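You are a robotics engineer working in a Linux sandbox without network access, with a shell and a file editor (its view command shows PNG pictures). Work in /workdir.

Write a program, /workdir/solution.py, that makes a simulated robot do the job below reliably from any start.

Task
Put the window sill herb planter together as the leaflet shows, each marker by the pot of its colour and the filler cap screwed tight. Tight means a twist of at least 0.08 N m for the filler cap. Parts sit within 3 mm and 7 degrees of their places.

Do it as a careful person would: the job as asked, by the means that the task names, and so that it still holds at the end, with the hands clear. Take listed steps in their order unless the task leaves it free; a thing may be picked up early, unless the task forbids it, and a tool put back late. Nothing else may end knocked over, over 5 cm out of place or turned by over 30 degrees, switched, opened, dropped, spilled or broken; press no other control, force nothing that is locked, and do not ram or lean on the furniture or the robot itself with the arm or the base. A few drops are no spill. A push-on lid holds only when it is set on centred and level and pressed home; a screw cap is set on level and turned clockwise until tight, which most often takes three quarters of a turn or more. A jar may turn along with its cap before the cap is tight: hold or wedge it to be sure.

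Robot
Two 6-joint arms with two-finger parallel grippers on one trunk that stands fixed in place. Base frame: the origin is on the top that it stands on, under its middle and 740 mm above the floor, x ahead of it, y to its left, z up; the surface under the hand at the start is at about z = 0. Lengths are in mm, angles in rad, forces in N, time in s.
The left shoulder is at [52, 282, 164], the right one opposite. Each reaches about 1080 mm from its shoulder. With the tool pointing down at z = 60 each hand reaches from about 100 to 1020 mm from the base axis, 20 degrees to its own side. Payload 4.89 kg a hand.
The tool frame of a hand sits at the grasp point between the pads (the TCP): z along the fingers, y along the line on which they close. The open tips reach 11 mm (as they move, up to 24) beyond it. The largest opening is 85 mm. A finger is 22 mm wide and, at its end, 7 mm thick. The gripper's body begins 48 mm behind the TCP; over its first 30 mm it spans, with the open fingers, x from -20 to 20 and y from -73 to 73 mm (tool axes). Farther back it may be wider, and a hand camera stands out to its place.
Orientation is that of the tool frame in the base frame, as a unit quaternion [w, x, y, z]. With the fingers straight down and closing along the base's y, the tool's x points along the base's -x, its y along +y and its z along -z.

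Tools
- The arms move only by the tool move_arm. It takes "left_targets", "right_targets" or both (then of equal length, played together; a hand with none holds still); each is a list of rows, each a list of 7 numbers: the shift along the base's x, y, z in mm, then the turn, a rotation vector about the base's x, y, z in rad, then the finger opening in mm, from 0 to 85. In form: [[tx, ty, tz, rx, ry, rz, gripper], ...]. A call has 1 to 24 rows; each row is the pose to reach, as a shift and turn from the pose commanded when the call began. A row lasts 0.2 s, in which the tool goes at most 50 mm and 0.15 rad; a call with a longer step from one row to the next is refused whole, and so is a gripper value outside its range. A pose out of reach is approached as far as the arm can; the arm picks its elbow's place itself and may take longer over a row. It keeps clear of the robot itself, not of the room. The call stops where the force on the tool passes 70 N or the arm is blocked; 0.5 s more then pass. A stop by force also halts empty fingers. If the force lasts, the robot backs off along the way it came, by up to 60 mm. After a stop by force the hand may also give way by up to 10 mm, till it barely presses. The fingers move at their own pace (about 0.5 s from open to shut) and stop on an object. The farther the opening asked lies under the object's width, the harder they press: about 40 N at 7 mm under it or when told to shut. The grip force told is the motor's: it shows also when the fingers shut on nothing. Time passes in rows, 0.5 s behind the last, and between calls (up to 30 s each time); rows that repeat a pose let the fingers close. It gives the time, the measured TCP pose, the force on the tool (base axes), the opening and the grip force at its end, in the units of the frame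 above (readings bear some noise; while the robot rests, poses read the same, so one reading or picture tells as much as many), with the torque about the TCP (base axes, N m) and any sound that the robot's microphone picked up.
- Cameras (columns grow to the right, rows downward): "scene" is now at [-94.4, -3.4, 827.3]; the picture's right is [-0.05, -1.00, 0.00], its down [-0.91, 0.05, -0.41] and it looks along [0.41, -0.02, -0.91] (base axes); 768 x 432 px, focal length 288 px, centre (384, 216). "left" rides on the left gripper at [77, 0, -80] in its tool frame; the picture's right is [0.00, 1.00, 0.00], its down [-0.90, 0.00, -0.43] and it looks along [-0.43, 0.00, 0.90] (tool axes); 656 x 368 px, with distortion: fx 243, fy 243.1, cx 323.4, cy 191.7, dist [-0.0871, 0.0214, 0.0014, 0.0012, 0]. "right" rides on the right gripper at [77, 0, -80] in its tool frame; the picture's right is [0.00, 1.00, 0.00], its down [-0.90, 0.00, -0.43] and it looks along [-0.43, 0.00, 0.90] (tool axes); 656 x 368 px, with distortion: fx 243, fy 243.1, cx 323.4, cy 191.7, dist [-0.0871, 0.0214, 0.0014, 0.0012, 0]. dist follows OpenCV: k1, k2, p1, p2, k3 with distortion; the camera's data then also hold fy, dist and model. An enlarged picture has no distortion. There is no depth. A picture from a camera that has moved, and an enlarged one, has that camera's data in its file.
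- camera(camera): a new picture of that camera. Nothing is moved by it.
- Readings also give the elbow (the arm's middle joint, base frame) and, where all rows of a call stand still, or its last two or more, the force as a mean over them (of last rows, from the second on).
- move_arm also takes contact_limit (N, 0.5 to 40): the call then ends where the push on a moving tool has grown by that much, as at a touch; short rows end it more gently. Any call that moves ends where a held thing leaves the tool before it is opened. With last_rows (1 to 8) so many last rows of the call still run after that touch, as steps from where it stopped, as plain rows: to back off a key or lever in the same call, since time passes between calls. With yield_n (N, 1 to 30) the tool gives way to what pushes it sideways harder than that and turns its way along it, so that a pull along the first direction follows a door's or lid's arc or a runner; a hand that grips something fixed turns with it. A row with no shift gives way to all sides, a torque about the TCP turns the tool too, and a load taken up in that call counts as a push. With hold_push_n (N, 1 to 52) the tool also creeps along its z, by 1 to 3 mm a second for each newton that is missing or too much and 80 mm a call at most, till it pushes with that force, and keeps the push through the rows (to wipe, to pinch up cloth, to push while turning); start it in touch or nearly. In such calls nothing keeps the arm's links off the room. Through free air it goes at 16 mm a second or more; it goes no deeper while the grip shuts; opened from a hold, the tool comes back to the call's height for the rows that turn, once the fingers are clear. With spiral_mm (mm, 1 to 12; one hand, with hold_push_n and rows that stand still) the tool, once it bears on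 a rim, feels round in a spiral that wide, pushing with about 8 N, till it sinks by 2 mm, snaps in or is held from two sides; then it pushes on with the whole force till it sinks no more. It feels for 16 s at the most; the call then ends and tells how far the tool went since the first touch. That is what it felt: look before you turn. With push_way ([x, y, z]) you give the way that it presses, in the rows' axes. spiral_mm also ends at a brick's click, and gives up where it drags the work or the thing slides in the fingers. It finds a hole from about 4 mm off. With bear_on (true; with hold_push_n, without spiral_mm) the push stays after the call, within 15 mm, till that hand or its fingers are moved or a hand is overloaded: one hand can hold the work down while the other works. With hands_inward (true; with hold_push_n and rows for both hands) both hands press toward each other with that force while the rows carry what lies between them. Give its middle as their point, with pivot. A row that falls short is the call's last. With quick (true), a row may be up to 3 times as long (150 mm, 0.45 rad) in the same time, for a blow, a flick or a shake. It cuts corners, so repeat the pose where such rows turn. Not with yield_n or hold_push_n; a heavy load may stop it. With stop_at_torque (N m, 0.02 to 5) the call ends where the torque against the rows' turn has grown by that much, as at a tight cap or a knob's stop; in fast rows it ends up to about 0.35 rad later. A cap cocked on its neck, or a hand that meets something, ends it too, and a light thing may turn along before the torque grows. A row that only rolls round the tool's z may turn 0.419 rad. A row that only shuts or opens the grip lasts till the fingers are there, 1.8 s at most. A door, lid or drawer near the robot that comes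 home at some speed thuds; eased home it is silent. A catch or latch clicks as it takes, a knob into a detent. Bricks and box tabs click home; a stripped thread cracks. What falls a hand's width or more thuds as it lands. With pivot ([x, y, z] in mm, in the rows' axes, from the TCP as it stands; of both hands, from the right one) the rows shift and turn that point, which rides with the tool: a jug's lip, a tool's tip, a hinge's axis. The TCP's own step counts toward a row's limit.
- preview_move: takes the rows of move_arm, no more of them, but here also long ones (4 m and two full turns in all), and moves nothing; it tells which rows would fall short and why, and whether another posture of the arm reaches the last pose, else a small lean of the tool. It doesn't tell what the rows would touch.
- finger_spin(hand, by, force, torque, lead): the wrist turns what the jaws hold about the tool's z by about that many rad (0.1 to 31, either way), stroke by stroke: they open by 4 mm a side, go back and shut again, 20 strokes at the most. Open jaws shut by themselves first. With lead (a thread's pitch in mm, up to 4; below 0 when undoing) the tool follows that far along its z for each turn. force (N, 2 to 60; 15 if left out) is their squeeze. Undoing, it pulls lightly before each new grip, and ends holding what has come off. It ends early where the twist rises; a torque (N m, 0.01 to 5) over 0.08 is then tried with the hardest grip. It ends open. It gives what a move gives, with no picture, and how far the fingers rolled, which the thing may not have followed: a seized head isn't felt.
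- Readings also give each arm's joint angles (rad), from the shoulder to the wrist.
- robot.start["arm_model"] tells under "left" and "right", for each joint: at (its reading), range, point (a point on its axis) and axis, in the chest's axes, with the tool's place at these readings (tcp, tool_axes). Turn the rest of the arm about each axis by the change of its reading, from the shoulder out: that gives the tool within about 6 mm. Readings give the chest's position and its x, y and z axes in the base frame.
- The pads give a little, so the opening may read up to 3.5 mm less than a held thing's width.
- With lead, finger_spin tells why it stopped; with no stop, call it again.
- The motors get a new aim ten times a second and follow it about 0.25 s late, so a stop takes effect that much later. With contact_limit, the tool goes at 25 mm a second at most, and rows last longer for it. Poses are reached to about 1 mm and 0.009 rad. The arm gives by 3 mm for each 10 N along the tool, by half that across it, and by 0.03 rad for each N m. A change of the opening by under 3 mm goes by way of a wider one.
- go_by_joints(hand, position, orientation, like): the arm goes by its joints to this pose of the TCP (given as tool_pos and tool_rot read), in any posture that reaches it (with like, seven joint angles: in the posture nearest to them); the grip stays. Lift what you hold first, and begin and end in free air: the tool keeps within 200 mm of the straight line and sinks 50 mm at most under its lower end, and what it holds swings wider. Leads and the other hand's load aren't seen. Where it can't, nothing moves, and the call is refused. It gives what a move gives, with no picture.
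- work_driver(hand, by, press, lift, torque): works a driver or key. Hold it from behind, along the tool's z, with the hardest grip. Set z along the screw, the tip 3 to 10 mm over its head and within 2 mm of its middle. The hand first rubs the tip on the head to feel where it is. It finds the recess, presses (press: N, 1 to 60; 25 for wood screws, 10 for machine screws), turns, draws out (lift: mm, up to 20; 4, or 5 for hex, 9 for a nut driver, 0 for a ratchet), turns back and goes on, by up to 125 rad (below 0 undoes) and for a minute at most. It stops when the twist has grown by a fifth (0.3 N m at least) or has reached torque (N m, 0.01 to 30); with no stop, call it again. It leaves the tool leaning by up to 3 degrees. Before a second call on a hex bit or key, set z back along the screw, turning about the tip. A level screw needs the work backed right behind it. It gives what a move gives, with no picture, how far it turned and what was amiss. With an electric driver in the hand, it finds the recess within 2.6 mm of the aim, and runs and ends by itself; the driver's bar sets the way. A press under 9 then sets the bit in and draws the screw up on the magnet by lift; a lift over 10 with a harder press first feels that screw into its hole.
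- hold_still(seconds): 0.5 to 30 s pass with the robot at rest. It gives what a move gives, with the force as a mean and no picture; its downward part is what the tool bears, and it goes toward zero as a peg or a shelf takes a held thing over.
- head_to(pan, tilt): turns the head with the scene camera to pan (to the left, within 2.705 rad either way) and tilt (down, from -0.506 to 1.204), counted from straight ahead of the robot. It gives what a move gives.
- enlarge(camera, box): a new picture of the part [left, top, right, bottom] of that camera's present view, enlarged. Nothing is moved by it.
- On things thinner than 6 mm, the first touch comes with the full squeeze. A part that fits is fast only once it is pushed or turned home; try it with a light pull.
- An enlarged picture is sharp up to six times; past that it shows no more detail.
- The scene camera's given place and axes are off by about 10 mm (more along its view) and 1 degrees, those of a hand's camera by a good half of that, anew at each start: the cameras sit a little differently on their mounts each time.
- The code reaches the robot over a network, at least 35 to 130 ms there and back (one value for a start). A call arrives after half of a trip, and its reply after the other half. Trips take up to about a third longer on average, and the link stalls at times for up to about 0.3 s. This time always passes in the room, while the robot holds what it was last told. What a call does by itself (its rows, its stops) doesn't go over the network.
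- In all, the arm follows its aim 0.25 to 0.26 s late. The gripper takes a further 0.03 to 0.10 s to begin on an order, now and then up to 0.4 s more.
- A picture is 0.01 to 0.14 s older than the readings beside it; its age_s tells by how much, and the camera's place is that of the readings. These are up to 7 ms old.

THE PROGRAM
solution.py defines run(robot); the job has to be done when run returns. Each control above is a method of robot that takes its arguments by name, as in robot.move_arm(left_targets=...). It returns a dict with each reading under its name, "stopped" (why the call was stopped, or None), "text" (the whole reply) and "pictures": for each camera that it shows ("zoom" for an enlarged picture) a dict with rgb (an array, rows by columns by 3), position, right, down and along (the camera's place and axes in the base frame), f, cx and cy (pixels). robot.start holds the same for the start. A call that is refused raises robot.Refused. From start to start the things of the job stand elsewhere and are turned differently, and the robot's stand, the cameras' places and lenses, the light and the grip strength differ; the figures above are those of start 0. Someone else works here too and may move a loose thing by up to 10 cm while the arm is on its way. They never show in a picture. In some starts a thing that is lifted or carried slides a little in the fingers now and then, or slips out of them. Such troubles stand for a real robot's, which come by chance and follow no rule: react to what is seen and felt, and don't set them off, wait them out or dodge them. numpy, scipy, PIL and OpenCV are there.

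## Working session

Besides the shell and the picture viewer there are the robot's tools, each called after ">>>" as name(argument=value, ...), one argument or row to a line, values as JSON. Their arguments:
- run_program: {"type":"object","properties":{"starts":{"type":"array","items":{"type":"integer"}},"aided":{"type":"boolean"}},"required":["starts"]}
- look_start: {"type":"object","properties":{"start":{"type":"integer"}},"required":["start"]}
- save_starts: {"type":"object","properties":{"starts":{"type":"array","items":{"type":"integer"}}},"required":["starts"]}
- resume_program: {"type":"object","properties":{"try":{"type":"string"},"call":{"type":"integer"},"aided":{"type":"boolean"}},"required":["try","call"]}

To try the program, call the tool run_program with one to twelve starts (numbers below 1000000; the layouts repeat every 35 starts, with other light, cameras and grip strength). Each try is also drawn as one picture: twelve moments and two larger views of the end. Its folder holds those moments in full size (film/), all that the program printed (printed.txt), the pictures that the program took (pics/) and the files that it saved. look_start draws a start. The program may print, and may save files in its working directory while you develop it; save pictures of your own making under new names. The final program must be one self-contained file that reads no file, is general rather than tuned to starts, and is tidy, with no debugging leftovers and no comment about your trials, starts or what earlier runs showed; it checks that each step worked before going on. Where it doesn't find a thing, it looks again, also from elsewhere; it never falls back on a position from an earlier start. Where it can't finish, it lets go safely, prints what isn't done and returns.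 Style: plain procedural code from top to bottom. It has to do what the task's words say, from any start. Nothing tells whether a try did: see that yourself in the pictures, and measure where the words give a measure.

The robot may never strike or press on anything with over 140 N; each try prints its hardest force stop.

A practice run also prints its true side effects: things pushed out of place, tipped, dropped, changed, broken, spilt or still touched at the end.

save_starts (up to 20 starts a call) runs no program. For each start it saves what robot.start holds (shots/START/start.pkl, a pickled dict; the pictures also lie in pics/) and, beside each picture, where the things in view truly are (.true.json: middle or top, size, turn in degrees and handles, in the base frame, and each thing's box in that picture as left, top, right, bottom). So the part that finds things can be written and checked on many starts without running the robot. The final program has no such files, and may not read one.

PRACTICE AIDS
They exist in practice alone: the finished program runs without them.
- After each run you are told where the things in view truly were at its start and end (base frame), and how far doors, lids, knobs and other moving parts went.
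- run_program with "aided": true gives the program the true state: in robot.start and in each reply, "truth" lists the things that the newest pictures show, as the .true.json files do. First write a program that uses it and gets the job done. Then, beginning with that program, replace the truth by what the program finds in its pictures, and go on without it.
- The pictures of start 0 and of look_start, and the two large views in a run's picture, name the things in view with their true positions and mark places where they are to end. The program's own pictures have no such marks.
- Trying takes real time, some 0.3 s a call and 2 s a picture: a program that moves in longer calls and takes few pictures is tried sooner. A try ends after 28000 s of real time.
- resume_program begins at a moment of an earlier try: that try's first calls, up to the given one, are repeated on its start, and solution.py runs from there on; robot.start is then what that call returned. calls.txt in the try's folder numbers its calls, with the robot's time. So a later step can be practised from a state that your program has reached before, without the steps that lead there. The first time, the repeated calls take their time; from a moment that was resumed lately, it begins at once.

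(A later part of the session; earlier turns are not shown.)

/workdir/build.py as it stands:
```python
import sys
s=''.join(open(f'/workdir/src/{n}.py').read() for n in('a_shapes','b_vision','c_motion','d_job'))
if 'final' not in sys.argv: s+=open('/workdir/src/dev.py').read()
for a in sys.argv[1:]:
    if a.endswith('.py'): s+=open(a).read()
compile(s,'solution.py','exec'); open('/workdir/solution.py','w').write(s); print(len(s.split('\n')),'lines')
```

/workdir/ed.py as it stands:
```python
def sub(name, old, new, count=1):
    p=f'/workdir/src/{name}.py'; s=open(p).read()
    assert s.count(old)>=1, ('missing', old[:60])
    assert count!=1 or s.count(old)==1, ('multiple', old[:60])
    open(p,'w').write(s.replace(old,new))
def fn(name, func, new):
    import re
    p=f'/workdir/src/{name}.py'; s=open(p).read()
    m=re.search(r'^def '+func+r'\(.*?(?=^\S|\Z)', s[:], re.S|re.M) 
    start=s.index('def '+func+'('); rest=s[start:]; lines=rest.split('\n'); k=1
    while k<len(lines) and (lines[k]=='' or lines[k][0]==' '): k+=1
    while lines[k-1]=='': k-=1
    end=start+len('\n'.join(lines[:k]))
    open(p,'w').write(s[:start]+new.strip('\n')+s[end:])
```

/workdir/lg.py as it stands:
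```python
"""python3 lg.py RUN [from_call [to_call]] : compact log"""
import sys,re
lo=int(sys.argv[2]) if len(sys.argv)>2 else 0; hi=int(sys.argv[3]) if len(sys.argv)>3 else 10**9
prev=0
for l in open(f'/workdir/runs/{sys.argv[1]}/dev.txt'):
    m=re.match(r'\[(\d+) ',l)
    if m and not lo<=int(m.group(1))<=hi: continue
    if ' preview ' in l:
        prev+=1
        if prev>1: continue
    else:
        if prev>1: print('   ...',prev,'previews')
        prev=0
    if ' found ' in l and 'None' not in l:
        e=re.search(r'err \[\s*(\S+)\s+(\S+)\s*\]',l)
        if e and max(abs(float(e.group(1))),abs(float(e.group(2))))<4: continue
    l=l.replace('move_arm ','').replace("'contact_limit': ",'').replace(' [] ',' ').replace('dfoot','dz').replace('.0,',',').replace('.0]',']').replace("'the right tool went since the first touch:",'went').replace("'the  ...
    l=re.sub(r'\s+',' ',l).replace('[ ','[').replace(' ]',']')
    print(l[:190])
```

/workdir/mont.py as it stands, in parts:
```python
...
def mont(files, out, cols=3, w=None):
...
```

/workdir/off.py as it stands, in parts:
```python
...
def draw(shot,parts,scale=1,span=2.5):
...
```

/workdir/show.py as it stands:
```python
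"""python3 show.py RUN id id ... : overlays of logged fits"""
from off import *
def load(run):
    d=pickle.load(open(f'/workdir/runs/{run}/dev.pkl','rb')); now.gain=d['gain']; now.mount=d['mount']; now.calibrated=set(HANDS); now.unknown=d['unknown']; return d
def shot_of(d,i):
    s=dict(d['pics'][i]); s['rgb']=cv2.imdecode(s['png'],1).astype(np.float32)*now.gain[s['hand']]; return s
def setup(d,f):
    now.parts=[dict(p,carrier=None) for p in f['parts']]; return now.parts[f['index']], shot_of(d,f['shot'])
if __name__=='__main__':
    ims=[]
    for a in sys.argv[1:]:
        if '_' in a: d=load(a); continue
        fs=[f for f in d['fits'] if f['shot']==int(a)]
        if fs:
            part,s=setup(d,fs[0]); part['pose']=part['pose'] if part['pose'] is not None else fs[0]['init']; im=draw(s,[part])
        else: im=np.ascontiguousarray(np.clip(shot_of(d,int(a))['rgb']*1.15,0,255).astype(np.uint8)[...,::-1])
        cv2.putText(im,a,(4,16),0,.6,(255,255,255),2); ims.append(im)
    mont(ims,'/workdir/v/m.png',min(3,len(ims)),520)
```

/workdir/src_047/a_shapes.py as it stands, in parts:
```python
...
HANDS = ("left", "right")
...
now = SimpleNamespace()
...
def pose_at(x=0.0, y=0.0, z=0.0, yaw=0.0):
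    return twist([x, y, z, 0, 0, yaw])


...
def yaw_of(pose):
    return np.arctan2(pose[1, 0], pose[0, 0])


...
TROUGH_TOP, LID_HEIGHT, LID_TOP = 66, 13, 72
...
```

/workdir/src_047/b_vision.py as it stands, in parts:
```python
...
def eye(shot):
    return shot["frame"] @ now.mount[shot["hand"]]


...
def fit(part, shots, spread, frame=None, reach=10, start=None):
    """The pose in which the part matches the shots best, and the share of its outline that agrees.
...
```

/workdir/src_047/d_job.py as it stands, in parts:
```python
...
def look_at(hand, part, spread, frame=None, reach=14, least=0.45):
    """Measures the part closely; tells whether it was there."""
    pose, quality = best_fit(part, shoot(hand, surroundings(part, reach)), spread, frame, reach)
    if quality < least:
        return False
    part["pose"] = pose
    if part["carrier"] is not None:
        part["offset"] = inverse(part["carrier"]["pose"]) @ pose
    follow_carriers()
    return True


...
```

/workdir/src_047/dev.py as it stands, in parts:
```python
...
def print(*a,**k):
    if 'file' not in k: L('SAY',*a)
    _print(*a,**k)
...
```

```bash
cd /workdir && cat > e48.py <<'E'
from ed import *
sub('d_job','''    """Measures the part closely; tells whether it was there."""''','''    """Measures the part closely; tells whether it was there. The farther off it seems, the better it has to agree."""''')
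sub('d_job','''    if quality < least:
        return False''','''    if quality < least + np.linalg.norm((pose - part["pose"])[:2, 3]) / 60:
        return False''')
E
python3 e48.py; awk 'length>120' src/[a-d]_*.py; python3 build.py; cat an.py
```

```text
1716 lines
"""python3 an.py PREFIX : anomalies"""
import sys,re,glob,subprocess
import numpy as np
for d in sorted(glob.glob(f'/workdir/runs/{sys.argv[1]}*'),key=lambda s:int(s.split('start')[-1])):
    run=d.split('/')[-1]; print('==',run); cur=''; last=''
    for l in subprocess.run(['python3','/workdir/lg.py',run],capture_output=True,text=True).stdout.split('\n'):
        show=False
        if 'INSTALL' in l: cur=l.split('INSTALL')[1].strip()
        if any(k in l for k in('SAY','spiral','REFUSED','Traceback','Error','FAIL','previews','thud','sound',' found ','left the')): show=True
        m=re.search(r'(look \w|hold) .*?\[([\d., ]*)\].*moved \[(.*?)\]',l)
        if m:
            q=max([float(x) for x in m.group(2).split(',') if x.strip()] or [1]); mv=np.array([float(x) for x in m.group(3).split()])
            e=re.search(r'err \[(.*?)\] dz (\S+)',l); ev=np.array([float(x) for x in e.group(1).split()]+[float(e.group(2))*.6]) if e else np.zeros(3)
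            t=re.search(r'tilt (\S+)/(\d+)',l)
            if q<.62 or abs(mv).max()>(3 if 'hold' in l else 4.5) or abs(ev).max()>2.2 or (t and (float(t.group(1))>3 or int(t.group(2))>3)): show=True
        if 'put together' in l: show=False
        if show:
            l=re.sub(r' F \[.*?\]','',l); l=re.sub(r", 'stopped in row.*",'',l)
            key=l.split('] ',1)[-1]
            if key!=last: print(f'{cur[:8]:8}',l[:170])
            last=key
```

>>> run_program(
  starts=[70,71,72,73,74,75,76,77,78,79],
  aided=true,
)

```text
start 70: the program ran to its end; ended at 609 s after 513 calls; force stops 0; side effects: none; picture: runs/048_start70/film.png
truly, at the start (base frame, mm): planter trough middle [387.0, -38.0, 33.0], turned -89.0 degrees; planter lid middle [219.0, 8.0, 13.0], turned 86.0 degrees; wick cup middle [161.0, 225.0, 30.0], turned -105.0 degrees; basil pot middle [525.0, 325.0, 51.0], turned 157.0 degrees; basil marker middle [412.0, -309.0, 30.0], turned -92.0 degrees; wick cup middle [339.0, 291.0, 30.0], turned -142.0 degrees; sage pot middle [414.0, 193.0, 51.0], turned -56.0 degrees; sage marker middle [411.0, -364.0, 30.0], turned -92.0 degrees; wick cup middle [62.0, 230.0, 30.0], turned 79.0 degrees; chives pot middle [335.0, 189.0, 54.0], turned -5.0 degrees; chives marker middle [414.0, -254.0, 30.0], turned -92.0 degrees; gauge tube middle [473.0, -276.0, 49.0], turned -92.0 degrees; float stick middle [471.0, -346.0, 56.0], turned -92.0 degrees; filler cap middle [202.0, -221.0, 8.0], turned -102.0 degrees; leaflet middle [585.0, 21.0, 133.0], turned -88.0 degrees; parts holder middle [442.0, -310.0, 14.0], turned -92.0 degrees
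truly, at the end (base frame, mm): planter trough middle [383.0, -40.0, 33.0], turned -87.0 degrees; planter lid middle [382.0, -40.0, 72.0], turned -87.0 degrees; wick cup middle [391.0, -9.0, 57.0], turned 123.0 degrees; basil pot middle [387.0, 67.0, 87.0], turned 155.0 degrees; basil marker middle [342.0, 65.0, 74.0], turned -87.0 degrees; wick cup middle [394.0, -84.0, 57.0], turned -172.0 degrees; sage pot middle [391.0, -9.0, 87.0], turned -53.0 degrees; sage marker middle [347.0, -11.0, 74.0], turned -87.0 degrees; wick cup middle [387.0, 67.0, 57.0], turned -159.0 degrees; chives pot middle [394.0, -84.0, 90.0], turned -19.0 degrees; chives marker middle [351.0, -87.0, 74.0], turned -87.0 degrees; gauge tube middle [415.0, -151.0, 60.0], turned -119.0 degrees; float stick middle [415.0, -150.0, 72.0], turned -81.0 degrees; filler cap middle [370.0, -153.0, 80.0], turned -122.0 degrees; door panel middle [296.0, 497.0, 74.0], turned -90.0 degrees; panel holder middle [261.0, 497.0, 14.0], turned -90.0 degrees
The planter is put together.

start 71: the program ran to its end; ended at 540 s after 486 calls; force stops 0; side effects: none; picture: runs/048_start71/film.png
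truly, at the start (base frame, mm): planter trough middle [337.0, -22.0, 33.0], turned -87.0 degrees; planter lid middle [182.0, -15.0, 13.0], turned 94.0 degrees; wick cup middle [275.0, 194.0, 30.0], turned 102.0 degrees; basil pot middle [342.0, 440.0, 51.0], turned -132.0 degrees; basil marker middle [250.0, -283.0, 30.0], turned -89.0 degrees; wick cup middle [-13.0, 90.0, 30.0], turned -5.0 degrees; sage pot middle [379.0, 200.0, 51.0], turned -168.0 degrees; sage marker middle [251.0, -338.0, 30.0], turned -89.0 degrees; wick cup middle [307.0, 317.0, 30.0], turned -5.0 degrees; chives pot middle [400.0, 306.0, 54.0], turned -87.0 degrees; chives marker middle [249.0, -228.0, 30.0], turned -89.0 degrees; gauge tube middle [310.0, -247.0, 49.0], turned -89.0 degrees; float stick middle [310.0, -317.0, 56.0], turned -89.0 degrees; filler cap middle [74.0, -239.0, 8.0], turned -47.0 degrees; parts holder middle [280.0, -283.0, 14.0], turned -89.0 degrees; leaflet middle [455.0, 722.0, 133.0], turned -90.0 degrees
truly, at the end (base frame, mm): planter trough middle [338.0, -22.0, 33.0], turned -87.0 degrees; planter lid middle [338.0, -21.0, 72.0], turned -87.0 degrees; wick cup middle [347.0, 9.0, 57.0], turned 93.0 degrees; basil pot middle [342.0, 85.0, 87.0], turned -178.0 degrees; basil marker middle [297.0, 83.0, 74.0], turned -86.0 degrees; wick cup middle [341.0, 85.0, 57.0], turned 29.0 degrees; sage pot middle [346.0, 8.0, 87.0], turned 151.0 degrees; sage marker middle [302.0, 7.0, 74.0], turned -87.0 degrees; wick cup middle [351.0, -66.0, 57.0], turned -42.0 degrees; chives pot middle [351.0, -67.0, 90.0], turned -123.0 degrees; chives marker middle [307.0, -69.0, 74.0], turned -87.0 degrees; gauge tube middle [370.0, -132.0, 60.0], turned -121.0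 degrees; float stick middle [370.0, -132.0, 72.0], turned -79.0 degrees; filler cap middle [326.0, -135.0, 80.0], turned -95.0 degrees; door panel middle [246.0, 497.0, 74.0], turned -90.0 degrees; panel holder middle [211.0, 497.0, 14.0], turned -90.0 degrees
The planter is put together.

start 72: the program ran to its end; ended at 660 s after 517 calls; force stops 0; side effects: none; picture: runs/048_start72/film.png
truly, at the start (base frame, mm): planter trough middle [395.0, -20.0, 33.0], turned -67.0 degrees; planter lid middle [178.0, -47.0, 13.0], turned -87.0 degrees; wick cup middle [471.0, 287.0, 30.0], turned 101.0 degrees; basil pot middle [219.0, 281.0, 51.0], turned 67.0 degrees; basil marker middle [317.0, -297.0, 30.0], turned -79.0 degrees; wick cup middle [386.0, 444.0, 30.0], turned 152.0 degrees; sage pot middle [405.0, 202.0, 51.0], turned -145.0 degrees; sage marker middle [327.0, -351.0, 30.0], turned -79.0 degrees; wick cup middle [138.0, 173.0, 30.0], turned -19.0 degrees; chives pot middle [308.0, 288.0, 54.0], turned 160.0 degrees; chives marker middle [307.0, -243.0, 30.0], turned -79.0 degrees; gauge tube middle [370.0, -252.0, 49.0], turned -79.0 degrees; float stick middle [383.0, -321.0, 56.0], turned -79.0 degrees; filler cap middle [206.0, -267.0, 8.0], turned -166.0 degrees; leaflet middle [624.0, -32.0, 133.0], turned -89.0 degrees; door panel middle [296.0, 497.0, 74.0], turned -90.0 degrees
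truly, at the end (base frame, mm): planter trough middle [389.0, -28.0, 33.0], turned -68.0 degrees; planter lid middle [388.0, -28.0, 72.0], turned -68.0 degrees; wick cup middle [415.0, -67.0, 57.0], turned 97.0 degrees; basil pot middle [358.0, 74.0, 87.0], turned 102.0 degrees; basil marker middle [317.0, 57.0, 74.0], turned -67.0 degrees; wick cup middle [387.0, 4.0, 57.0], turned 82.0 degrees; sage pot middle [387.0, 3.0, 87.0], turned -148.0 degrees; sage marker middle [345.0, -13.0, 74.0], turned -67.0 degrees; wick cup middle [358.0, 75.0, 57.0], turned -1.0 degrees; chives pot middle [415.0, -67.0, 90.0], turned 135.0 degrees; chives marker middle [374.0, -84.0, 74.0], turned -68.0 degrees; gauge tube middle [456.0, -123.0, 60.0], turned -25.0 degrees; float stick middle [455.0, -123.0, 72.0], turned -45.0 degrees; filler cap middle [414.0, -139.0, 80.0], turned -5.0 degrees; door panel middle [296.0, 497.0, 74.0], turned -90.0 degrees; panel holder middle [261.0, 497.0, 14.0], turned -90.0 degrees
cap: the cap is no longer where it was seen
The planter is put together.

start 73: the program ran to its end; ended at 579 s after 482 calls; force stops 0; side effects: none; picture: runs/048_start73/film.png
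truly, at the start (base frame, mm): planter trough middle [391.0, 35.0, 33.0], turned -91.0 degrees; planter lid middle [207.0, 85.0, 13.0], turned 86.0 degrees; wick cup middle [95.0, 238.0, 30.0], turned -98.0 degrees; basil pot middle [518.0, 460.0, 51.0], turned 88.0 degrees; basil marker middle [400.0, -285.0, 30.0], turned -80.0 degrees; sage pot middle [405.0, 259.0, 51.0], turned 109.0 degrees; sage marker middle [410.0, -339.0, 30.0], turned -80.0 degrees; wick cup middle [391.0, 420.0, 30.0], turned -159.0 degrees; chives pot middle [395.0, 330.0, 54.0], turned -85.0 degrees; chives marker middle [390.0, -231.0, 30.0], turned -80.0 degrees; gauge tube middle [453.0, -240.0, 49.0], turned -80.0 degrees; float stick middle [465.0, -309.0, 56.0], turned -80.0 degrees; filler cap middle [134.0, -151.0, 8.0], turned -169.0 degrees; leaflet middle [588.0, 125.0, 133.0], turned -94.0 degrees; door panel middle [296.0, 547.0, 74.0], turned -90.0 degrees; panel holder middle [261.0, 547.0, 14.0], turned -90.0 degrees
truly, at the end (base frame, mm): planter trough middle [391.0, 34.0, 33.0], turned -91.0 degrees; planter lid middle [391.0, 34.0, 72.0], turned -91.0 degrees; wick cup middle [400.0, -12.0, 57.0], turned 176.0 degrees; basil pot middle [402.0, 140.0, 87.0], turned 68.0 degrees; basil marker middle [358.0, 141.0, 74.0], turned -91.0 degrees; wick cup middle [401.0, 65.0, 57.0], turned 89.0 degrees; sage pot middle [401.0, 64.0, 87.0], turned 101.0 degrees; sage marker middle [358.0, 65.0, 74.0], turned -91.0 degrees; wick cup middle [402.0, 141.0, 57.0], turned -143.0 degrees; chives pot middle [401.0, -13.0, 90.0], turned -147.0 degrees; chives marker middle [356.0, -12.0, 74.0], turned -91.0 degrees; gauge tube middle [416.0, -79.0, 60.0], turned -45.0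 degrees; float stick middle [415.0, -79.0, 72.0], turned -81.0 degrees; filler cap middle [371.0, -78.0, 80.0], turned 148.0 degrees; door panel middle [296.0, 547.0, 74.0], turned -90.0 degrees; name plate middle [221.0, 547.0, 33.0], turned -90.0 degrees
The planter is put together.

start 74: the program ran to its end; ended at 730 s after 602 calls; force stops 0; side effects: none; picture: runs/048_start74/film.png
truly, at the start (base frame, mm): planter trough middle [403.0, -9.0, 33.0], turned -92.0 degrees; planter lid middle [231.0, -1.0, 13.0], turned 89.0 degrees; wick cup middle [435.0, 428.0, 30.0], turned -89.0 degrees; basil pot middle [392.0, 355.0, 51.0], turned -158.0 degrees; basil marker middle [387.0, -298.0, 30.0], turned -104.0 degrees; wick cup middle [214.0, 205.0, 30.0], turned 109.0 degrees; sage pot middle [350.0, 210.0, 51.0], turned -11.0 degrees; sage marker middle [373.0, -351.0, 30.0], turned -104.0 degrees; wick cup middle [449.0, 270.0, 30.0], turned 135.0 degrees; chives pot middle [284.0, 302.0, 54.0], turned -64.0 degrees; chives marker middle [401.0, -245.0, 30.0], turned -104.0 degrees; gauge tube middle [454.0, -279.0, 49.0], turned -104.0 degrees; float stick middle [436.0, -347.0, 56.0], turned -104.0 degrees; filler cap middle [263.0, -199.0, 8.0], turned -23.0 degrees; leaflet middle [631.0, -47.0, 133.0], turned -90.0 degrees; parts holder middle [416.0, -305.0, 14.0], turned -104.0 degrees
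truly, at the end (base frame, mm): planter trough middle [403.0, -10.0, 33.0], turned -92.0 degrees; planter lid middle [403.0, -11.0, 72.0], turned -92.0 degrees; wick cup middle [411.0, -57.0, 57.0], turned -167.0 degrees; basil pot middle [417.0, 95.0, 87.0], turned -148.0 degrees; basil marker middle [373.0, 97.0, 74.0], turned -92.0 degrees; wick cup middle [417.0, 96.0, 57.0], turned 88.0 degrees; sage pot middle [414.0, 20.0, 87.0], turned -36.0 degrees; sage marker middle [371.0, 21.0, 74.0], turned -92.0 degrees; wick cup middle [415.0, 20.0, 57.0], turned 92.0 degrees; chives pot middle [412.0, -57.0, 90.0], turned -114.0 degrees; chives marker middle [368.0, -56.0, 74.0], turned -91.0 degrees; gauge tube middle [426.0, -124.0, 60.0], turned -126.0 degrees; float stick middle [426.0, -124.0, 72.0], turned -102.0 degrees; filler cap middle [382.0, -123.0, 80.0], turned -39.0 degrees; door panel middle [296.0, 497.0, 74.0], turned -90.0 degrees; panel holder middle [261.0, 497.0, 14.0], turned -90.0 degrees
The planter is put together.

start 75: the program ran to its end; ended at 586 s after 478 calls; force stops 0; side effects: none; picture: runs/048_start75/film.png
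truly, at the start (base frame, mm): planter trough middle [423.0, -14.0, 33.0], turned -88.0 degrees; planter lid middle [128.0, -96.0, 13.0], turned 96.0 degrees; wick cup middle [108.0, 235.0, 30.0], turned 126.0 degrees; basil pot middle [251.0, 324.0, 51.0], turned 14.0 degrees; basil marker middle [331.0, -350.0, 30.0], turned -68.0 degrees; wick cup middle [188.0, 132.0, 30.0], turned 104.0 degrees; sage pot middle [421.0, 246.0, 51.0], turned -35.0 degrees; sage marker middle [352.0, -401.0, 30.0], turned -68.0 degrees; wick cup middle [435.0, 423.0, 30.0], turned -104.0 degrees; chives pot middle [327.0, 338.0, 54.0], turned 110.0 degrees; chives marker middle [310.0, -300.0, 30.0], turned -68.0 degrees; gauge tube middle [374.0, -295.0, 49.0], turned -68.0 degrees; float stick middle [400.0, -360.0, 56.0], turned -68.0 degrees; filler cap middle [230.0, -252.0, 8.0], turned 73.0 degrees; leaflet middle [619.0, -61.0, 133.0], turned -87.0 degrees; door panel middle [296.0, 497.0, 74.0], turned -90.0 degrees
truly, at the end (base frame, mm): planter trough middle [423.0, -14.0, 33.0], turned -89.0 degrees; planter lid middle [423.0, -14.0, 72.0], turned -89.0 degrees; wick cup middle [430.0, 92.0, 57.0], turned -99.0 degrees; basil pot middle [430.0, 92.0, 87.0], turned 87.0 degrees; basil marker middle [386.0, 91.0, 74.0], turned -89.0 degrees; wick cup middle [433.0, 16.0, 57.0], turned 94.0 degrees; sage pot middle [432.0, 15.0, 87.0], turned -68.0 degrees; sage marker middle [388.0, 14.0, 74.0], turned -89.0 degrees; wick cup middle [434.0, -60.0, 57.0], turned -148.0 degrees; chives pot middle [435.0, -60.0, 90.0], turned 53.0 degrees; chives marker middle [390.0, -61.0, 74.0], turned -88.0 degrees; gauge tube middle [452.0, -126.0, 60.0], turned -42.0 degrees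; float stick middle [451.0, -126.0, 72.0], turned -47.0 degrees; filler cap middle [408.0, -128.0, 80.0], turned 150.0 degrees; door panel middle [296.0, 497.0, 74.0], turned -90.0 degrees; panel holder middle [261.0, 497.0, 14.0], turned -90.0 degrees
The planter is put together.

start 76: the program ran to its end; ended at 577 s after 486 calls; force stops 0; side effects: none; picture: runs/048_start76/film.png
truly, at the start (base frame, mm): planter trough middle [404.0, 47.0, 33.0], turned -91.0 degrees; planter lid middle [191.0, 104.0, 13.0], turned -86.0 degrees; wick cup middle [516.0, 444.0, 30.0], turned -71.0 degrees; basil pot middle [378.0, 468.0, 51.0], turned 168.0 degrees; basil marker middle [390.0, -275.0, 30.0], turned -114.0 degrees; wick cup middle [66.0, 214.0, 30.0], turned 63.0 degrees; sage pot middle [519.0, 303.0, 51.0], turned 69.0 degrees; sage marker middle [367.0, -325.0, 30.0], turned -114.0 degrees; wick cup middle [289.0, 421.0, 30.0], turned 168.0 degrees; chives pot middle [375.0, 356.0, 54.0], turned -86.0 degrees; chives marker middle [413.0, -225.0, 30.0], turned -114.0 degrees; gauge tube middle [459.0, -268.0, 49.0], turned -114.0 degrees; float stick middle [430.0, -331.0, 56.0], turned -114.0 degrees; filler cap middle [161.0, -201.0, 8.0], turned 175.0 degrees; leaflet middle [626.0, 25.0, 133.0], turned -91.0 degrees; parts holder middle [417.0, -287.0, 14.0], turned -114.0 degrees
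truly, at the end (base frame, mm): planter trough middle [404.0, 47.0, 33.0], turned -91.0 degrees; planter lid middle [404.0, 48.0, 72.0], turned -91.0 degrees; wick cup middle [413.0, 2.0, 57.0], turned -121.0 degrees; basil pot middle [417.0, 153.0, 87.0], turned 145.0 degrees; basil marker middle [372.0, 155.0, 74.0], turned -91.0 degrees; wick cup middle [417.0, 153.0, 57.0], turned -159.0 degrees; sage pot middle [415.0, 77.0, 87.0], turned 22.0 degrees; sage marker middle [370.0, 78.0, 74.0], turned -91.0 degrees; wick cup middle [414.0, 77.0, 57.0], turned -167.0 degrees; chives pot middle [412.0, 1.0, 90.0], turned -150.0 degrees; chives marker middle [369.0, 3.0, 74.0], turned -91.0 degrees; gauge tube middle [428.0, -65.0, 60.0], turned -137.0 degrees; float stick middle [427.0, -65.0, 72.0], turned -114.0 degrees; filler cap middle [383.0, -65.0, 80.0], turned 114.0 degrees; door panel middle [296.0, 547.0, 74.0], turned -90.0 degrees; name plate middle [221.0, 547.0, 33.0], turned -90.0 degrees
The planter is put together.

start 77: the program ran to its end; ended at 625 s after 511 calls; force stops 0; side effects: none; picture: runs/048_start77/film.png
truly, at the start (base frame, mm): planter trough middle [392.0, 67.0, 33.0], turned -95.0 degrees; planter lid middle [233.0, 11.0, 13.0], turned 94.0 degrees; wick cup middle [210.0, 236.0, 30.0], turned 117.0 degrees; basil pot middle [324.0, 435.0, 51.0], turned 51.0 degrees; basil marker middle [390.0, -244.0, 30.0], turned -93.0 degrees; wick cup middle [225.0, 349.0, 30.0], turned -119.0 degrees; sage pot middle [382.0, 354.0, 51.0], turned 93.0 degrees; sage marker middle [387.0, -299.0, 30.0], turned -93.0 degrees; wick cup middle [460.0, 423.0, 30.0], turned -114.0 degrees; chives pot middle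 [594.0, 323.0, 54.0], turned 95.0 degrees; chives marker middle [392.0, -189.0, 30.0], turned -93.0 degrees; gauge tube middle [451.0, -212.0, 49.0], turned -93.0 degrees; float stick middle [448.0, -282.0, 56.0], turned -93.0 degrees; filler cap middle [257.0, -204.0, 8.0], turned -103.0 degrees; leaflet middle [615.0, 46.0, 133.0], turned -87.0 degrees; parts holder middle [420.0, -246.0, 14.0], turned -93.0 degrees
truly, at the end (base frame, mm): planter trough middle [392.0, 67.0, 33.0], turned -95.0 degrees; planter lid middle [392.0, 68.0, 72.0], turned -95.0 degrees; wick cup middle [399.0, 21.0, 57.0], turned 11.0 degrees; basil pot middle [411.0, 172.0, 87.0], turned 9.0 degrees; basil marker middle [366.0, 176.0, 74.0], turned -95.0 degrees; wick cup middle [411.0, 172.0, 57.0], turned -72.0 degrees; sage pot middle [405.0, 96.0, 87.0], turned 29.0 degrees; sage marker middle [361.0, 101.0, 74.0], turned -95.0 degrees; wick cup middle [405.0, 97.0, 57.0], turned 178.0 degrees; chives pot middle [399.0, 21.0, 90.0], turned 55.0 degrees; chives marker middle [354.0, 25.0, 74.0], turned -95.0 degrees; gauge tube middle [409.0, -48.0, 60.0], turned -141.0 degrees; float stick middle [409.0, -47.0, 72.0], turned -102.0 degrees; filler cap middle [365.0, -44.0, 80.0], turned -124.0 degrees; door panel middle [296.0, 597.0, 74.0], turned -90.0 degrees; name plate middle [221.0, 597.0, 33.0], turned -90.0 degrees
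The planter is put together.

start 78: the program ran to its end; ended at 569 s after 489 calls; force stops 0; side effects: none; picture: runs/048_start78/film.png
truly, at the start (base frame, mm): planter trough middle [388.0, -13.0, 33.0], turned -89.0 degrees; planter lid middle [200.0, -118.0, 13.0], turned -66.0 degrees; wick cup middle [193.0, 151.0, 30.0], turned -95.0 degrees; basil pot middle [385.0, 412.0, 51.0], turned -129.0 degrees; basil marker middle [390.0, -334.0, 30.0], turned -96.0 degrees; wick cup middle [277.0, 158.0, 30.0], turned -8.0 degrees; sage pot middle [357.0, 188.0, 51.0], turned 9.0 degrees; sage marker middle [384.0, -389.0, 30.0], turned -96.0 degrees; wick cup middle [149.0, 306.0, 30.0], turned 27.0 degrees; chives pot middle [474.0, 293.0, 54.0], turned 48.0 degrees; chives marker middle [396.0, -279.0, 30.0], turned -96.0 degrees; gauge tube middle [454.0, -306.0, 49.0], turned -96.0 degrees; float stick middle [446.0, -375.0, 56.0], turned -96.0 degrees; filler cap middle [283.0, -315.0, 8.0], turned -28.0 degrees; leaflet middle [594.0, 2.0, 133.0], turned -95.0 degrees; door panel middle [296.0, 497.0, 74.0], turned -90.0 degrees
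truly, at the end (base frame, mm): planter trough middle [389.0, -14.0, 33.0], turned -89.0 degrees; planter lid middle [389.0, -14.0, 72.0], turned -89.0 degrees; wick cup middle [399.0, -60.0, 57.0], turned -91.0 degrees; basil pot middle [397.0, 91.0, 87.0], turned -157.0 degrees; basil marker middle [354.0, 92.0, 74.0], turned -89.0 degrees; wick cup middle [397.0, 92.0, 57.0], turned -30.0 degrees; sage pot middle [398.0, 16.0, 87.0], turned 16.0 degrees; sage marker middle [355.0, 15.0, 74.0], turned -90.0 degrees; wick cup middle [398.0, 16.0, 57.0], turned 146.0 degrees; chives pot middle [398.0, -60.0, 90.0], turned 6.0 degrees; chives marker middle [355.0, -61.0, 74.0], turned -89.0 degrees; gauge tube middle [415.0, -127.0, 60.0], turned -126.0 degrees; float stick middle [415.0, -127.0, 72.0], turned -84.0 degrees; filler cap middle [372.0, -127.0, 80.0], turned -21.0 degrees; door panel middle [296.0, 497.0, 74.0], turned -90.0 degrees; panel holder middle [261.0, 497.0, 14.0], turned -90.0 degrees
The planter is put together.

start 79: the program ran to its end; ended at 548 s after 477 calls; force stops 0; side effects: none; picture: runs/048_start79/film.png
truly, at the start (base frame, mm): planter trough middle [386.0, -23.0, 33.0], turned -91.0 degrees; planter lid middle [219.0, -101.0, 13.0], turned -88.0 degrees; wick cup middle [431.0, 372.0, 30.0], turned -105.0 degrees; basil pot middle [395.0, 289.0, 51.0], turned 77.0 degrees; basil marker middle [421.0, -344.0, 30.0], turned -74.0 degrees; wick cup middle [149.0, 138.0, 30.0], turned 57.0 degrees; sage pot middle [324.0, 179.0, 51.0], turned -174.0 degrees; sage marker middle [436.0, -397.0, 30.0], turned -74.0 degrees; wick cup middle [155.0, 249.0, 30.0], turned -151.0 degrees; chives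 pot middle [322.0, 318.0, 54.0], turned 72.0 degrees; chives marker middle [406.0, -291.0, 30.0], turned -74.0 degrees; gauge tube middle [469.0, -294.0, 49.0], turned -74.0 degrees; float stick middle [488.0, -362.0, 56.0], turned -74.0 degrees; filler cap middle [311.0, -244.0, 8.0], turned 145.0 degrees; leaflet middle [585.0, 41.0, 133.0], turned -86.0 degrees; parts holder middle [450.0, -336.0, 14.0], turned -74.0 degrees
truly, at the end (base frame, mm): planter trough middle [387.0, -23.0, 33.0], turned -91.0 degrees; planter lid middle [387.0, -23.0, 72.0], turned -91.0 degrees; wick cup middle [396.0, 6.0, 57.0], turned 156.0 degrees; basil pot middle [398.0, 81.0, 87.0], turned 55.0 degrees; basil marker middle [354.0, 83.0, 74.0], turned -91.0 degrees; wick cup middle [396.0, -69.0, 57.0], turned 70.0 degrees; sage pot middle [397.0, 6.0, 87.0], turned 168.0 degrees; sage marker middle [353.0, 7.0, 74.0], turned -90.0 degrees; wick cup middle [398.0, 82.0, 57.0], turned 44.0 degrees; chives pot middle [396.0, -69.0, 90.0], turned 16.0 degrees; chives marker middle [352.0, -69.0, 74.0], turned -91.0 degrees; gauge tube middle [411.0, -136.0, 60.0], turned -47.0 degrees; float stick middle [410.0, -136.0, 72.0], turned -68.0 degrees; filler cap middle [367.0, -136.0, 80.0], turned 125.0 degrees; door panel middle [296.0, 497.0, 74.0], turned -90.0 degrees; panel holder middle [261.0, 497.0, 14.0], turned -90.0 degrees
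The planter is put together.
```

```bash
cd /workdir; python3 an.py 048 | grep -v " found " | cut -c1-175
```

```text
== 048_start70
sage mar [354 536s] r {spiral} [352.9 -12.9 99.2] w 34.1 [went [0.1, -4.4, -0.3]'] 
basil ma [378 580s] r {spiral} [343. 64.8 97.5] w 34.0 [went [-8.2, 0.5, -0.1]'] 
basil ma [382 603s] look r lid OK [0.61] moved [-5.5 2.4 -0.] err [-0.5 -0.3] dz -0.0 dyaw -0.0 tilt 0.0/0 true [382, -40, 72] # 96 
== 048_start71
sage pot [236 409s] hold sage pot [0.86] w 44.9 moved [-0.6 1.4 -7.9] err [-0.7 0.7] dz -0.1 tilt 1.0/1 true [345, 9, 164] # 70 
sage mar    ... 27 previews
== 048_start72
lid      [58 118s] r {spiral} [400.6 -30.5 83.4] w 30.6 [went [-5.9, -7.6, -4.2]'] 
cap      [67 144s] look r cap FAIL [0] moved [0. 0. 0.] err [25. 50.1] dz -0.0 tilt 0.0/0 true [182, -318, 8] # 23 
cap      [67 144s] SAY cap: the cap is no longer where it was seen 
cap      [85 199s] look r cap OK [0.97] moved [-0.4 -1. 0.] err [-2.8 -1.4] dz -0.0 tilt 0.0/0 true [182, -318, 8] # 30 
cap      [88 201s] look r cap OK [0.88] moved [0.1 0.2 -0.] err [-2.7 -1.2] dz -0.0 tilt 0.0/0 true [182, -318, 8] # 31 
cap      [95 214s] hold cap [0.89] w 31.8 moved [0.5 -1.1 0.7] err [3. -0.3] dz 0.8 tilt 0.2/1 true [408, -140, 121] # 32 
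cap      [96 214s] look r lid OK [0.76] moved [3.8 0.5 -0.] err [3.4 -0.4] dz -0.0 dyaw -0.0 tilt 0.0/0 true [388, -27, 72] # 33 
tube     [139 335s] hold tube [0.88] w 20.9 moved [-1. -1.2 -0.5] err [2.6 -0.2] dz -0.6 tilt 1.2/1 true [419, -110, 145] # 42 
== 048_start73
basil po [231 422s] hold basil pot [0.79] w 45.6 moved [-0.5 1.9 -4.] err [-0.8 0.5] dz -0.1 tilt 1.0/1 true [400, 141, 166] # 64 
== 048_start74
lid      [129 253s] r {spiral} [412.2 -17.3 84.1] w 30.4 [went [-0.5, -1.9, -3.9]'
cup      [281 513s] look l cup OK [0.88] moved [2.1 -5.4 -0.] err [0.8 0.5] dz -0.0 tilt 0.0/0 true [214, 205, 30] # 86 
chives p [354 602s] look l chives pot OK [0.86] moved [0.5 -5.1 0.] err [0.4 0.7] dz -0.0 tilt 0.0/0 true [284, 302, 54] # 104 
sage mar [411 676s] hold sage marker [0.77] w 34.0 moved [2.1 0.1 -1.5] err [1. 0.1] dz -1.8 dyaw -0.8 tilt 3.5/0 true [373, 22, 123] # 118 
sage mar [419 685s] r {spiral} [372.8 21.5 97.4] w 34.0 [went [0.9, -0.5, -17.7]'
basil ma [435 708s] hold basil marker [0.84] w 33.9 moved [2.1 -0. -1.4] err [0.3 -0.] dz -1.4 dyaw -0.7 tilt 3.8/1 true [372, 97, 125] # 124 
basil ma [443 715s] r {spiral} [374.9 96.8 97.8] w 33.9 [went [0.2, -2.1, -17.7]'
== 048_start75
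== 048_start76
cap      [85 150s] r {spiral} [387. -67.1 105.8] w 31.1 [went [-0.8, 1.5, -5.2]'
chives m [308 514s] r {spiral} [369.3 3.3 98.5] w 34.0 [went [0.3, 0.3, -16.8]'
== 048_start77
== 048_start78
cup         ... 3 previews
== 048_start79
sage mar [319 505s] r {spiral} [354.9 7.1 97.8] w 34.0 [went [1.1, -1.8, 0.1]'
```

```bash
cd /workdir && grep -v preview runs/048_start74/dev.txt | awk -F'[][ ]' '$2<=135' | cut -c1-200 | head -50; echo; grep -v preview runs/048_start72/dev.txt | awk -F'[][ ]' '$2<=66' | grep -v "found [cb]" | cut -c1-200
```

```text
[0 0s] INSTALL lid
[8 13s] GLANCE [('chives pot', array([294. , 299.9])), ('sage pot', None), ('basil pot', array([387.4, 355.8]))] limits [3.14, 3.14]
[23 44s]  found lid err [-10.4   5.5] dfoot -0.0 dyaw 0.5 tilt 0.0/0 true [231.0, -1.0, 13.0]
[30 57s]  mount left 0.21 [  1.5 -11.1  -7. ] [ -7.2  -2.6 -10.2] lid [219.6   7.9] 89.62
[37 71s]  mount right 0.22 [0.6 1.6 7.5] [-10.2   1.4  -2.1] lid [218.6   8.1] 89.42
[44 85s]  mount left 0.13 [ 2.9 -9.3 -7.2] [ -4.   -3.5 -11.9] lid [220.2   9.1] 89.69
[51 99s]  mount right 0.14 [-14.6  -2.4   5.9] [  -5.9   69.  -128.3] lid [224.1   1.1] 97.67
[76 141s]  found lid err [-10.    5.4] dfoot -0.0 dyaw 0.1 tilt 0.0/0 true [231.0, -1.0, 13.0]
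[82 151s]  mount left 0.17 [  2.  -10.5  -6.7] [-7.5 -4.1 -9.1] lid [220.    7.8] 89.54
[89 165s]  mount right 0.22 [-14.5  -2.9   5.4] [  -9.1   68.  -133.6] lid [224.    0.4] 97.89
[96 179s]  mount left 0.97 [-6.6 -0.7 -2.2] [-8.1 -3.9 -7.2] lid [231.3  -0.5] 89.44
[103 193s]  mount right 0.7 [-8.4 -7.   2.6] [-4.1  3.9  4. ] lid [229.6  -0.1] 89.17
[103 193s]  found lid err [-2.6  0.6] dfoot -0.0 dyaw 0.2 tilt 0.0/0 true [231.0, -1.0, 13.0]
[103 193s]  found trough err [ 0.4 -0.9] dfoot -0.0 dyaw 180.0 tilt 0.0/0 true [403.0, -9.0, 33.0]
[103 193s]  found holder err [-2.4 -1.1] dfoot -0.0 dyaw -0.6 tilt 0.0/0 true [416.0, -305.0, 14.0]
[103 193s]  found cap err [-1.4  2.7] dfoot -0.0 tilt 0.0/0 true [263.0, -199.0, 8.0]
[103 193s]  found chives pot err [-0.1  5.8] dfoot -0.0 tilt 0.0/0 true [284.0, 302.0, 54.0]
[103 193s]  found sage pot err [0.2 3.9] dfoot -0.0 tilt 0.0/0 true [350.0, 210.0, 51.0]
[103 193s]  found basil pot err [ 0.9 -4.2] dfoot -0.0 tilt 0.0/0 true [392.0, 355.0, 51.0]
[103 193s]  found cup err [0.7 0.6] dfoot -0.0 tilt 0.0/0 true [435.0, 428.0, 30.0]
[103 193s]  found cup err [-0.2  0.5] dfoot -0.0 tilt 0.0/0 true [449.0, 270.0, 30.0]
[103 193s]  found cup err [-1.3  5.9] dfoot -0.0 tilt 0.0/0 true [214.0, 205.0, 30.0]
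[103 193s]  plan lid [228.4  -0.4  13. ] right (8, 10, -3) yaw 90 lean 0
[105 226s]   look r lid OK [0.86] moved [ 0.9 -0.3  0. ] err [-1.7  0.3] dfoot -0.0 dyaw 0.1 tilt 0.0/0 true [231.0, -1.0, 13.0] # 46
[108 228s]   look r lid OK [0.73] moved [-0.2  0.9 -0. ] err [-1.9  1.2] dfoot -0.0 dyaw 0.1 tilt 0.0/0 true [231.0, -1.0, 13.0] # 47
[111 230s]     move_arm r {'contact_limit': 5} [218.3   9.5  26.1] w 62.7 F [0.9, -1.2, 0.0] [] 
[115 236s]   hold lid [0.8] w 30.4 moved [-1.5  1.3  1. ] err [-1.5  1. ] dfoot -0.3 dyaw -0.1 tilt 0.4/0 true [229.0, 0.0, 44.0] # 48
[116 237s]   gripped 30.4 29.4
[119 244s]   hold lid [0.95] w 30.4 moved [-1.2  1.4 -0.4] err [0.7 0.1] dfoot 1.3 dyaw 0.1 tilt 0.1/0 true [427.0, -10.0, 197.0] # 49
[120 244s]   look r trough OK [1.0] moved [-0.8  1.8  0. ] err [-0.4  1. ] dfoot -0.0 dyaw -180.0 tilt 0.0/0 true [403.0, -9.0, 33.0] # 50
[120 244s]   goal [411.8 -16.4  84.3] yaw -2
[123 247s]     move_arm r {'contact_limit': 4} [412.  -15.4  93.1] w 30.4 F [0.3, 0.0, 0.0] [] 
[127 251s]     move_arm r {'contact_limit': 4} [412.  -16.   90.7] w 30.4 F [1.7, 0.0, -0.6] [] TOUCH
[128 252s]     move_arm r {'contact_limit': 9} [412.6 -15.9  88. ] w 30.4 F [0.0, -6.3, 1.1] [] TOUCH
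[129 253s]     move_arm r {'hold_push_n': 8, 'spiral_mm': 4, 'push_way': [0, 0, -1]} [412.2 -17.3  84.1] w 30.4 F [-0.7, -1.9, 1.8] ['the right tool went since the first touch: [-0.5, -1.9, -3.9]', 's
[133 267s]   look r lid OK [1.0] moved [-1.1  0.3  0.2] err [-1.1  0.1] dfoot -0.8 dyaw 0.0 tilt 0.4/0 true [403.0, -9.0, 72.0] # 51
[133 267s] INSTALL cap
[133 267s]  plan cap [ 261.6 -196.3   -0. ] right (0, 0, 10) yaw 378 lean 0
[135 270s]   look r cap OK [0.85] moved [ 1.9 -1.6  0. ] err [0.5 1.1] dfoot -0.0 tilt 0.0/0 true [263.0, -199.0, 8.0] # 52

[0 0s] INSTALL lid
[8 12s] GLANCE [('chives pot', array([296.1, 294.7])), ('sage pot', array([397.7, 212.2])), ('basil pot', array([220.1, 294. ]))] limits [0.51, 3.14]
[23 45s]  found lid err [ 2.2 11.2] dfoot -0.0 dyaw -0.2 tilt 0.0/0 true [178.0, -47.0, 13.0]
[30 58s]  mount left 0.93 [-0.3  9.   5.2] [ 0.3 12.  -6.7] lid [177.3 -46.6] -86.6
[37 73s]  mount right 0.96 [-5.5 -2.7  2. ] [10.2  2.4 13.9] lid [178.3 -48.4] -86.85
[37 73s]  found lid err [-0.9  0.2] dfoot -0.0 dyaw 0.1 tilt 0.0/0 true [178.0, -47.0, 13.0]
[37 73s]  found trough err [-0.1 -1.3] dfoot -0.0 dyaw 179.4 tilt 0.0/0 true [395.0, -20.0, 33.0]
[37 73s]  found holder err [-0.6  0.5] dfoot -0.0 dyaw -0.7 tilt 0.0/0 true [347.0, -292.0, 14.0]
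[37 73s]  found sage pot err [ 0.2 -1.4] dfoot -0.0 tilt 0.0/0 true [405.0, 202.0, 51.0]
[37 73s]  plan lid [177.1 -46.8  13. ] right (8, 10, -3) yaw 90 lean 0
[39 96s]   look r lid OK [0.89] moved [ 2.  -1.6 -0. ] err [ 1.1 -1.4] dfoot -0.0 dyaw 0.1 tilt 0.0/0 true [178.0, -47.0, 13.0] # 16
[41 98s]   look r lid OK [0.98] moved [-0.2  0.   0. ] err [ 0.9 -1.4] dfoot -0.0 dyaw 0.1 tilt 0.0/0 true [178.0, -47.0, 13.0] # 17
[42 98s]     move_arm r {'contact_limit': 5} [189.  -56.   27.3] w 62.0 F [-0.6, -0.2, -0.1] [] 
[46 104s]   hold lid [0.92] w 30.6 moved [ 1.7 -1.7  0.9] err [ 1.4 -1.6] dfoot 0.3 dyaw -0.2 tilt 0.2/0 true [179.0, -49.0, 42.0] # 18
[47 105s]   gripped 30.6 34.1
[49 109s]   hold lid [0.91] w 30.6 moved [-0.5 -0.2  0.1] err [ 1.5 -1.2] dfoot 1.0 dyaw 0.0 tilt 0.3/0 true [419.0, -10.0, 198.0] # 19
[50 109s]   look r trough OK [1.0] moved [ 0.2  0.2 -0. ] err [ 0.1 -1.1] dfoot -0.0 dyaw 179.9 tilt 0.0/0 true [395.0, -20.0, 33.0] # 20
[50 109s]   goal [406.1 -23.2  84.1] yaw 23
[52 111s]     move_arm r {'contact_limit': 4} [406.6 -22.4  94. ] w 30.6 F [0.7, -0.4, -1.0] [] 
[56 116s]     move_arm r {'contact_limit': 4} [406.7 -23.   88.8] w 30.6 F [-0.7, -0.1, -0.7] [] TOUCH
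[57 117s]     move_arm r {'contact_limit': 9} [406.4 -23.2  87.6] w 30.6 F [0.5, -0.1, -0.2] [] TOUCH
[58 118s]     move_arm r {'hold_push_n': 8, 'spiral_mm': 4, 'push_way': [0, 0, -1]} [400.6 -30.5  83.4] w 30.6 F [7.9, -2.6, 6.2] ['the right tool went since the first touch: [-5.9, -7.6, -4.2]'] 
[62 139s]   look r lid OK [0.95] moved [-0.7  0.4  0.4] err [ 1.  -1.3] dfoot -0.2 dyaw 0.1 tilt 0.3/0 true [388.0, -27.0, 72.0] # 21
[62 139s] INSTALL cap
[62 139s]  plan cap [ 204.1 -267.2    0. ] right (0, 0, 10) yaw 392 lean 0.26
[64 142s]   look r cap OK [0.93] moved [ 2.9 -0.7  0. ] err [ 1.  -0.9] dfoot -0.0 tilt 0.0/0 true [206.0, -267.0, 8.0] # 22
```

```bash
cd /workdir && cat > t_cal.py <<'E'
from show import *
d=load('048_start74'); 
print([(p['id'],p['hand'][0],p['n']) for p in d['pics'][:46]])
now.mount={h:np.eye(4) for h in HANDS}; now.calibrated=set()
lid=dict(kind='lid',pose=pose_at(220.6,4.5,LID_HEIGHT,np.radians(89.5)),carrier=None,seated=False); now.parts=[lid]
ims=[]
for i in range(10,16):
    s=shot_of(d,i); p,q=fit(lid,[s],[20,20,8,.02,.02,.1],reach=14); print(i,s['hand'],q,p[:3,3],np.degrees(yaw_of(p)))
    ims.append(draw(s,[dict(lid,self=lid,pose=p)]))
mont(ims,'v/m.png',3,520)
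E
python3 t_cal.py
```

```text
[(0, 'l', 2), (1, 'l', 4), (2, 'r', 6), (3, 'r', 8), (4, 'r', 11), (5, 'r', 13), (6, 'r', 15), (7, 'l', 19), (8, 'l', 21), (9, 'l', 23), (10, 'l', 26), (11, 'l', 28), (12, 'l', 30), (13, 'r', 33), (14, 'r', 35), (15, 'r', 37), (16, 'l', 40), (17, 'l', 42), (18, 'l', 44), (19, 'r', 47), (20, 'r', 49), (21, 'r', 51), (22, 'r', 53), (23, 'r', 55), (24, 'r', 57), (25, 'r', 59), (26, 'r', 61), (27, 'r', 63), (28, 'l', 66), (29, 'l', 68), (30, 'l', 70), (31, 'l', 72), (32, 'l', 74), (33, 'l', 76), (34, 'l', 78), (35, 'l', 80), (36, 'l', 82), (37, 'r', 85), (38, 'r', 87), (39, 'r', 89), (40, 'l', 92), (41, 'l', 94), (42, 'l', 96), (43, 'r', 99), (44, 'r', 101), (45, 'r', 103)]
10 left 0.9968553459119497 [231.62   7.54  11.88] 89.12530135225457
11 left 0.9937106918238994 [229.99   7.99  10.69] 89.15624816141208
12 left 0.24878048780487805 [215.01  -0.37   6.78] 89.1458638074631
13 right 0.9905660377358491 [234.14   7.08  18.82] 89.31865360426617
14 right 0.9968553459119497 [233.91   7.17  18.91] 89.3238711569052
15 right 0.9506726457399103 [221.75   1.52  18.52] 89.25480084157253
```

View /workdir/v/m.png

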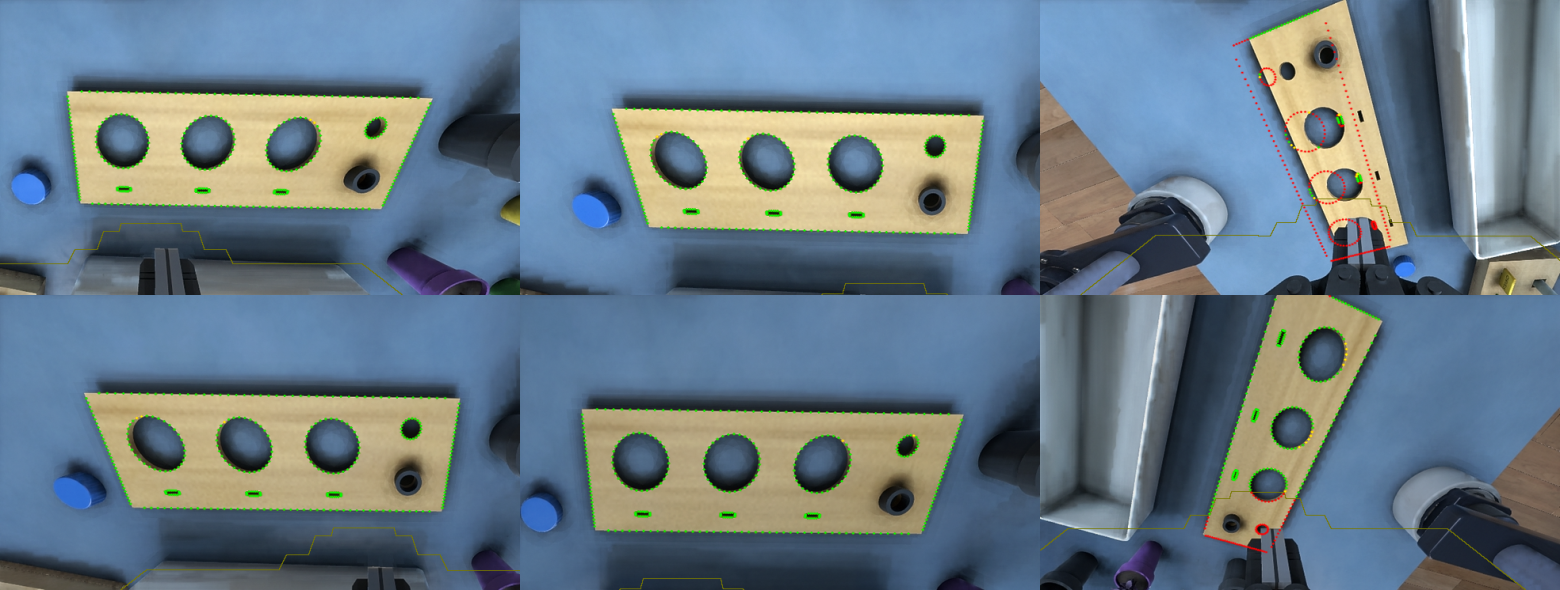

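```bash
cd /workdir && grep -h " mount " runs/0[234]*/dev.txt | awk '{print $5}' | sort -n | uniq -c | tr '\n' ' '; echo; grep -H "spiral_mm" runs/0[34]*/dev.txt | sed -E 's/runs\/(.*)\/dev.txt:\[([0-9]+).*\} (\[.*\]) w ([0-9.]+) F.*touch: (\[[^]]*\]).*/\1 \2 w\4 \5/' | cut -c1-80 | column -c 200; grep -v preview runs/048_start70/dev.txt | awk -F'[][ ]' '($2>=345 && $2<=358) || ($2>=370 && $2<=382)' | cut -c1-220
```

```text
      1 0.06       1 0.11       1 0.13       1 0.14       1 0.16       1 0.17       1 0.21       2 0.22       1 0.39       1 0.68       4 0.7       2 0.73       1 0.74       1 0.78       2 0.8       1 0.81       3 0.82       2 0.83       3 0.84       1 0.85       5 0.88       2 0.89       1 0.9       2 0.92       6 0.93      11 0.94      19 0.95      26 0.96      27 0.97      20 0.98       8 0.99 
[346 530s]   hold sage marker [0.94] w 34.1 moved [ 0.4 -0.7  0.1] err [-0.1 -0.1] dfoot -0.1 dyaw -0.8 tilt 0.7/1 true [352.0, -8.0, 124.0] # 88
[347 530s]   look r lid OK [0.84] moved [-0. -0.  0.] err [ 0.2 -0.6] dfoot -0.0 dyaw 0.1 tilt 0.0/0 true [388.0, -39.0, 72.0] # 89
[347 530s]   goal [353.8  -9.8  99.6] yaw 2
[349 531s]     move_arm r {'contact_limit': 4} [354.7 -10.3 121.6] w 34.1 F [0.1, -0.2, 0.1] [] 
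[352 534s]     move_arm r {'contact_limit': 4} [352.9  -9.1 117.2] w 34.1 F [0.8, -0.7, 0.1] [] TOUCH
[353 535s]     move_arm r {'contact_limit': 9} [353.5  -9.3 116.3] w 34.1 F [0.0, 0.7, -0.3] [] TOUCH
[354 536s]     move_arm r {'hold_push_n': 8, 'spiral_mm': 4, 'push_way': [0, 0, -1]} [352.9 -12.9  99.2] w 34.1 F [0.2, -2.6, 10.8] ['the right tool went since the first touch: [0.1, -4.4, -0.3]'] 
[358 559s]   look r lid OK [0.7] moved [-1.  -3.1  0. ] err [ 0.2 -0.7] dfoot -0.0 dyaw -0.6 tilt 0.0/0 true [387.0, -42.0, 72.0] # 90
[370 572s]   look r lid OK [0.83] moved [-0.2  0.1 -0. ] err [ 0.  -0.7] dfoot -0.0 dyaw -0.6 tilt 0.0/0 true [387.0, -42.0, 72.0] # 95
[370 572s]   goal [351.2  63.3  97.6] yaw 2
[373 574s]     move_arm r {'contact_limit': 4} [351.8  62.6 118.8] w 34.0 F [0.5, 0.9, 0.0] [] 
[376 578s]     move_arm r {'contact_limit': 4} [351.   63.7 114.6] w 34.0 F [-0.4, -0.9, -0.5] [] TOUCH
[377 579s]     move_arm r {'contact_limit': 9} [351.5  64.6 114.3] w 34.0 F [0.4, -0.5, 1.3] [] TOUCH
[378 580s]     move_arm r {'hold_push_n': 8, 'spiral_mm': 4, 'push_way': [0, 0, -1]} [343.   64.8  97.5] w 34.0 F [8.7, -8.2, 9.7] ['the right tool went since the first touch: [-8.2, 0.5, -0.1]'] 
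[382 603s]   look r lid OK [0.61] moved [-5.5  2.4 -0. ] err [-0.5 -0.3] dfoot -0.0 dyaw -0.0 tilt 0.0/0 true [382.0, -40.0, 72.0] # 96bash: column: command not found
```

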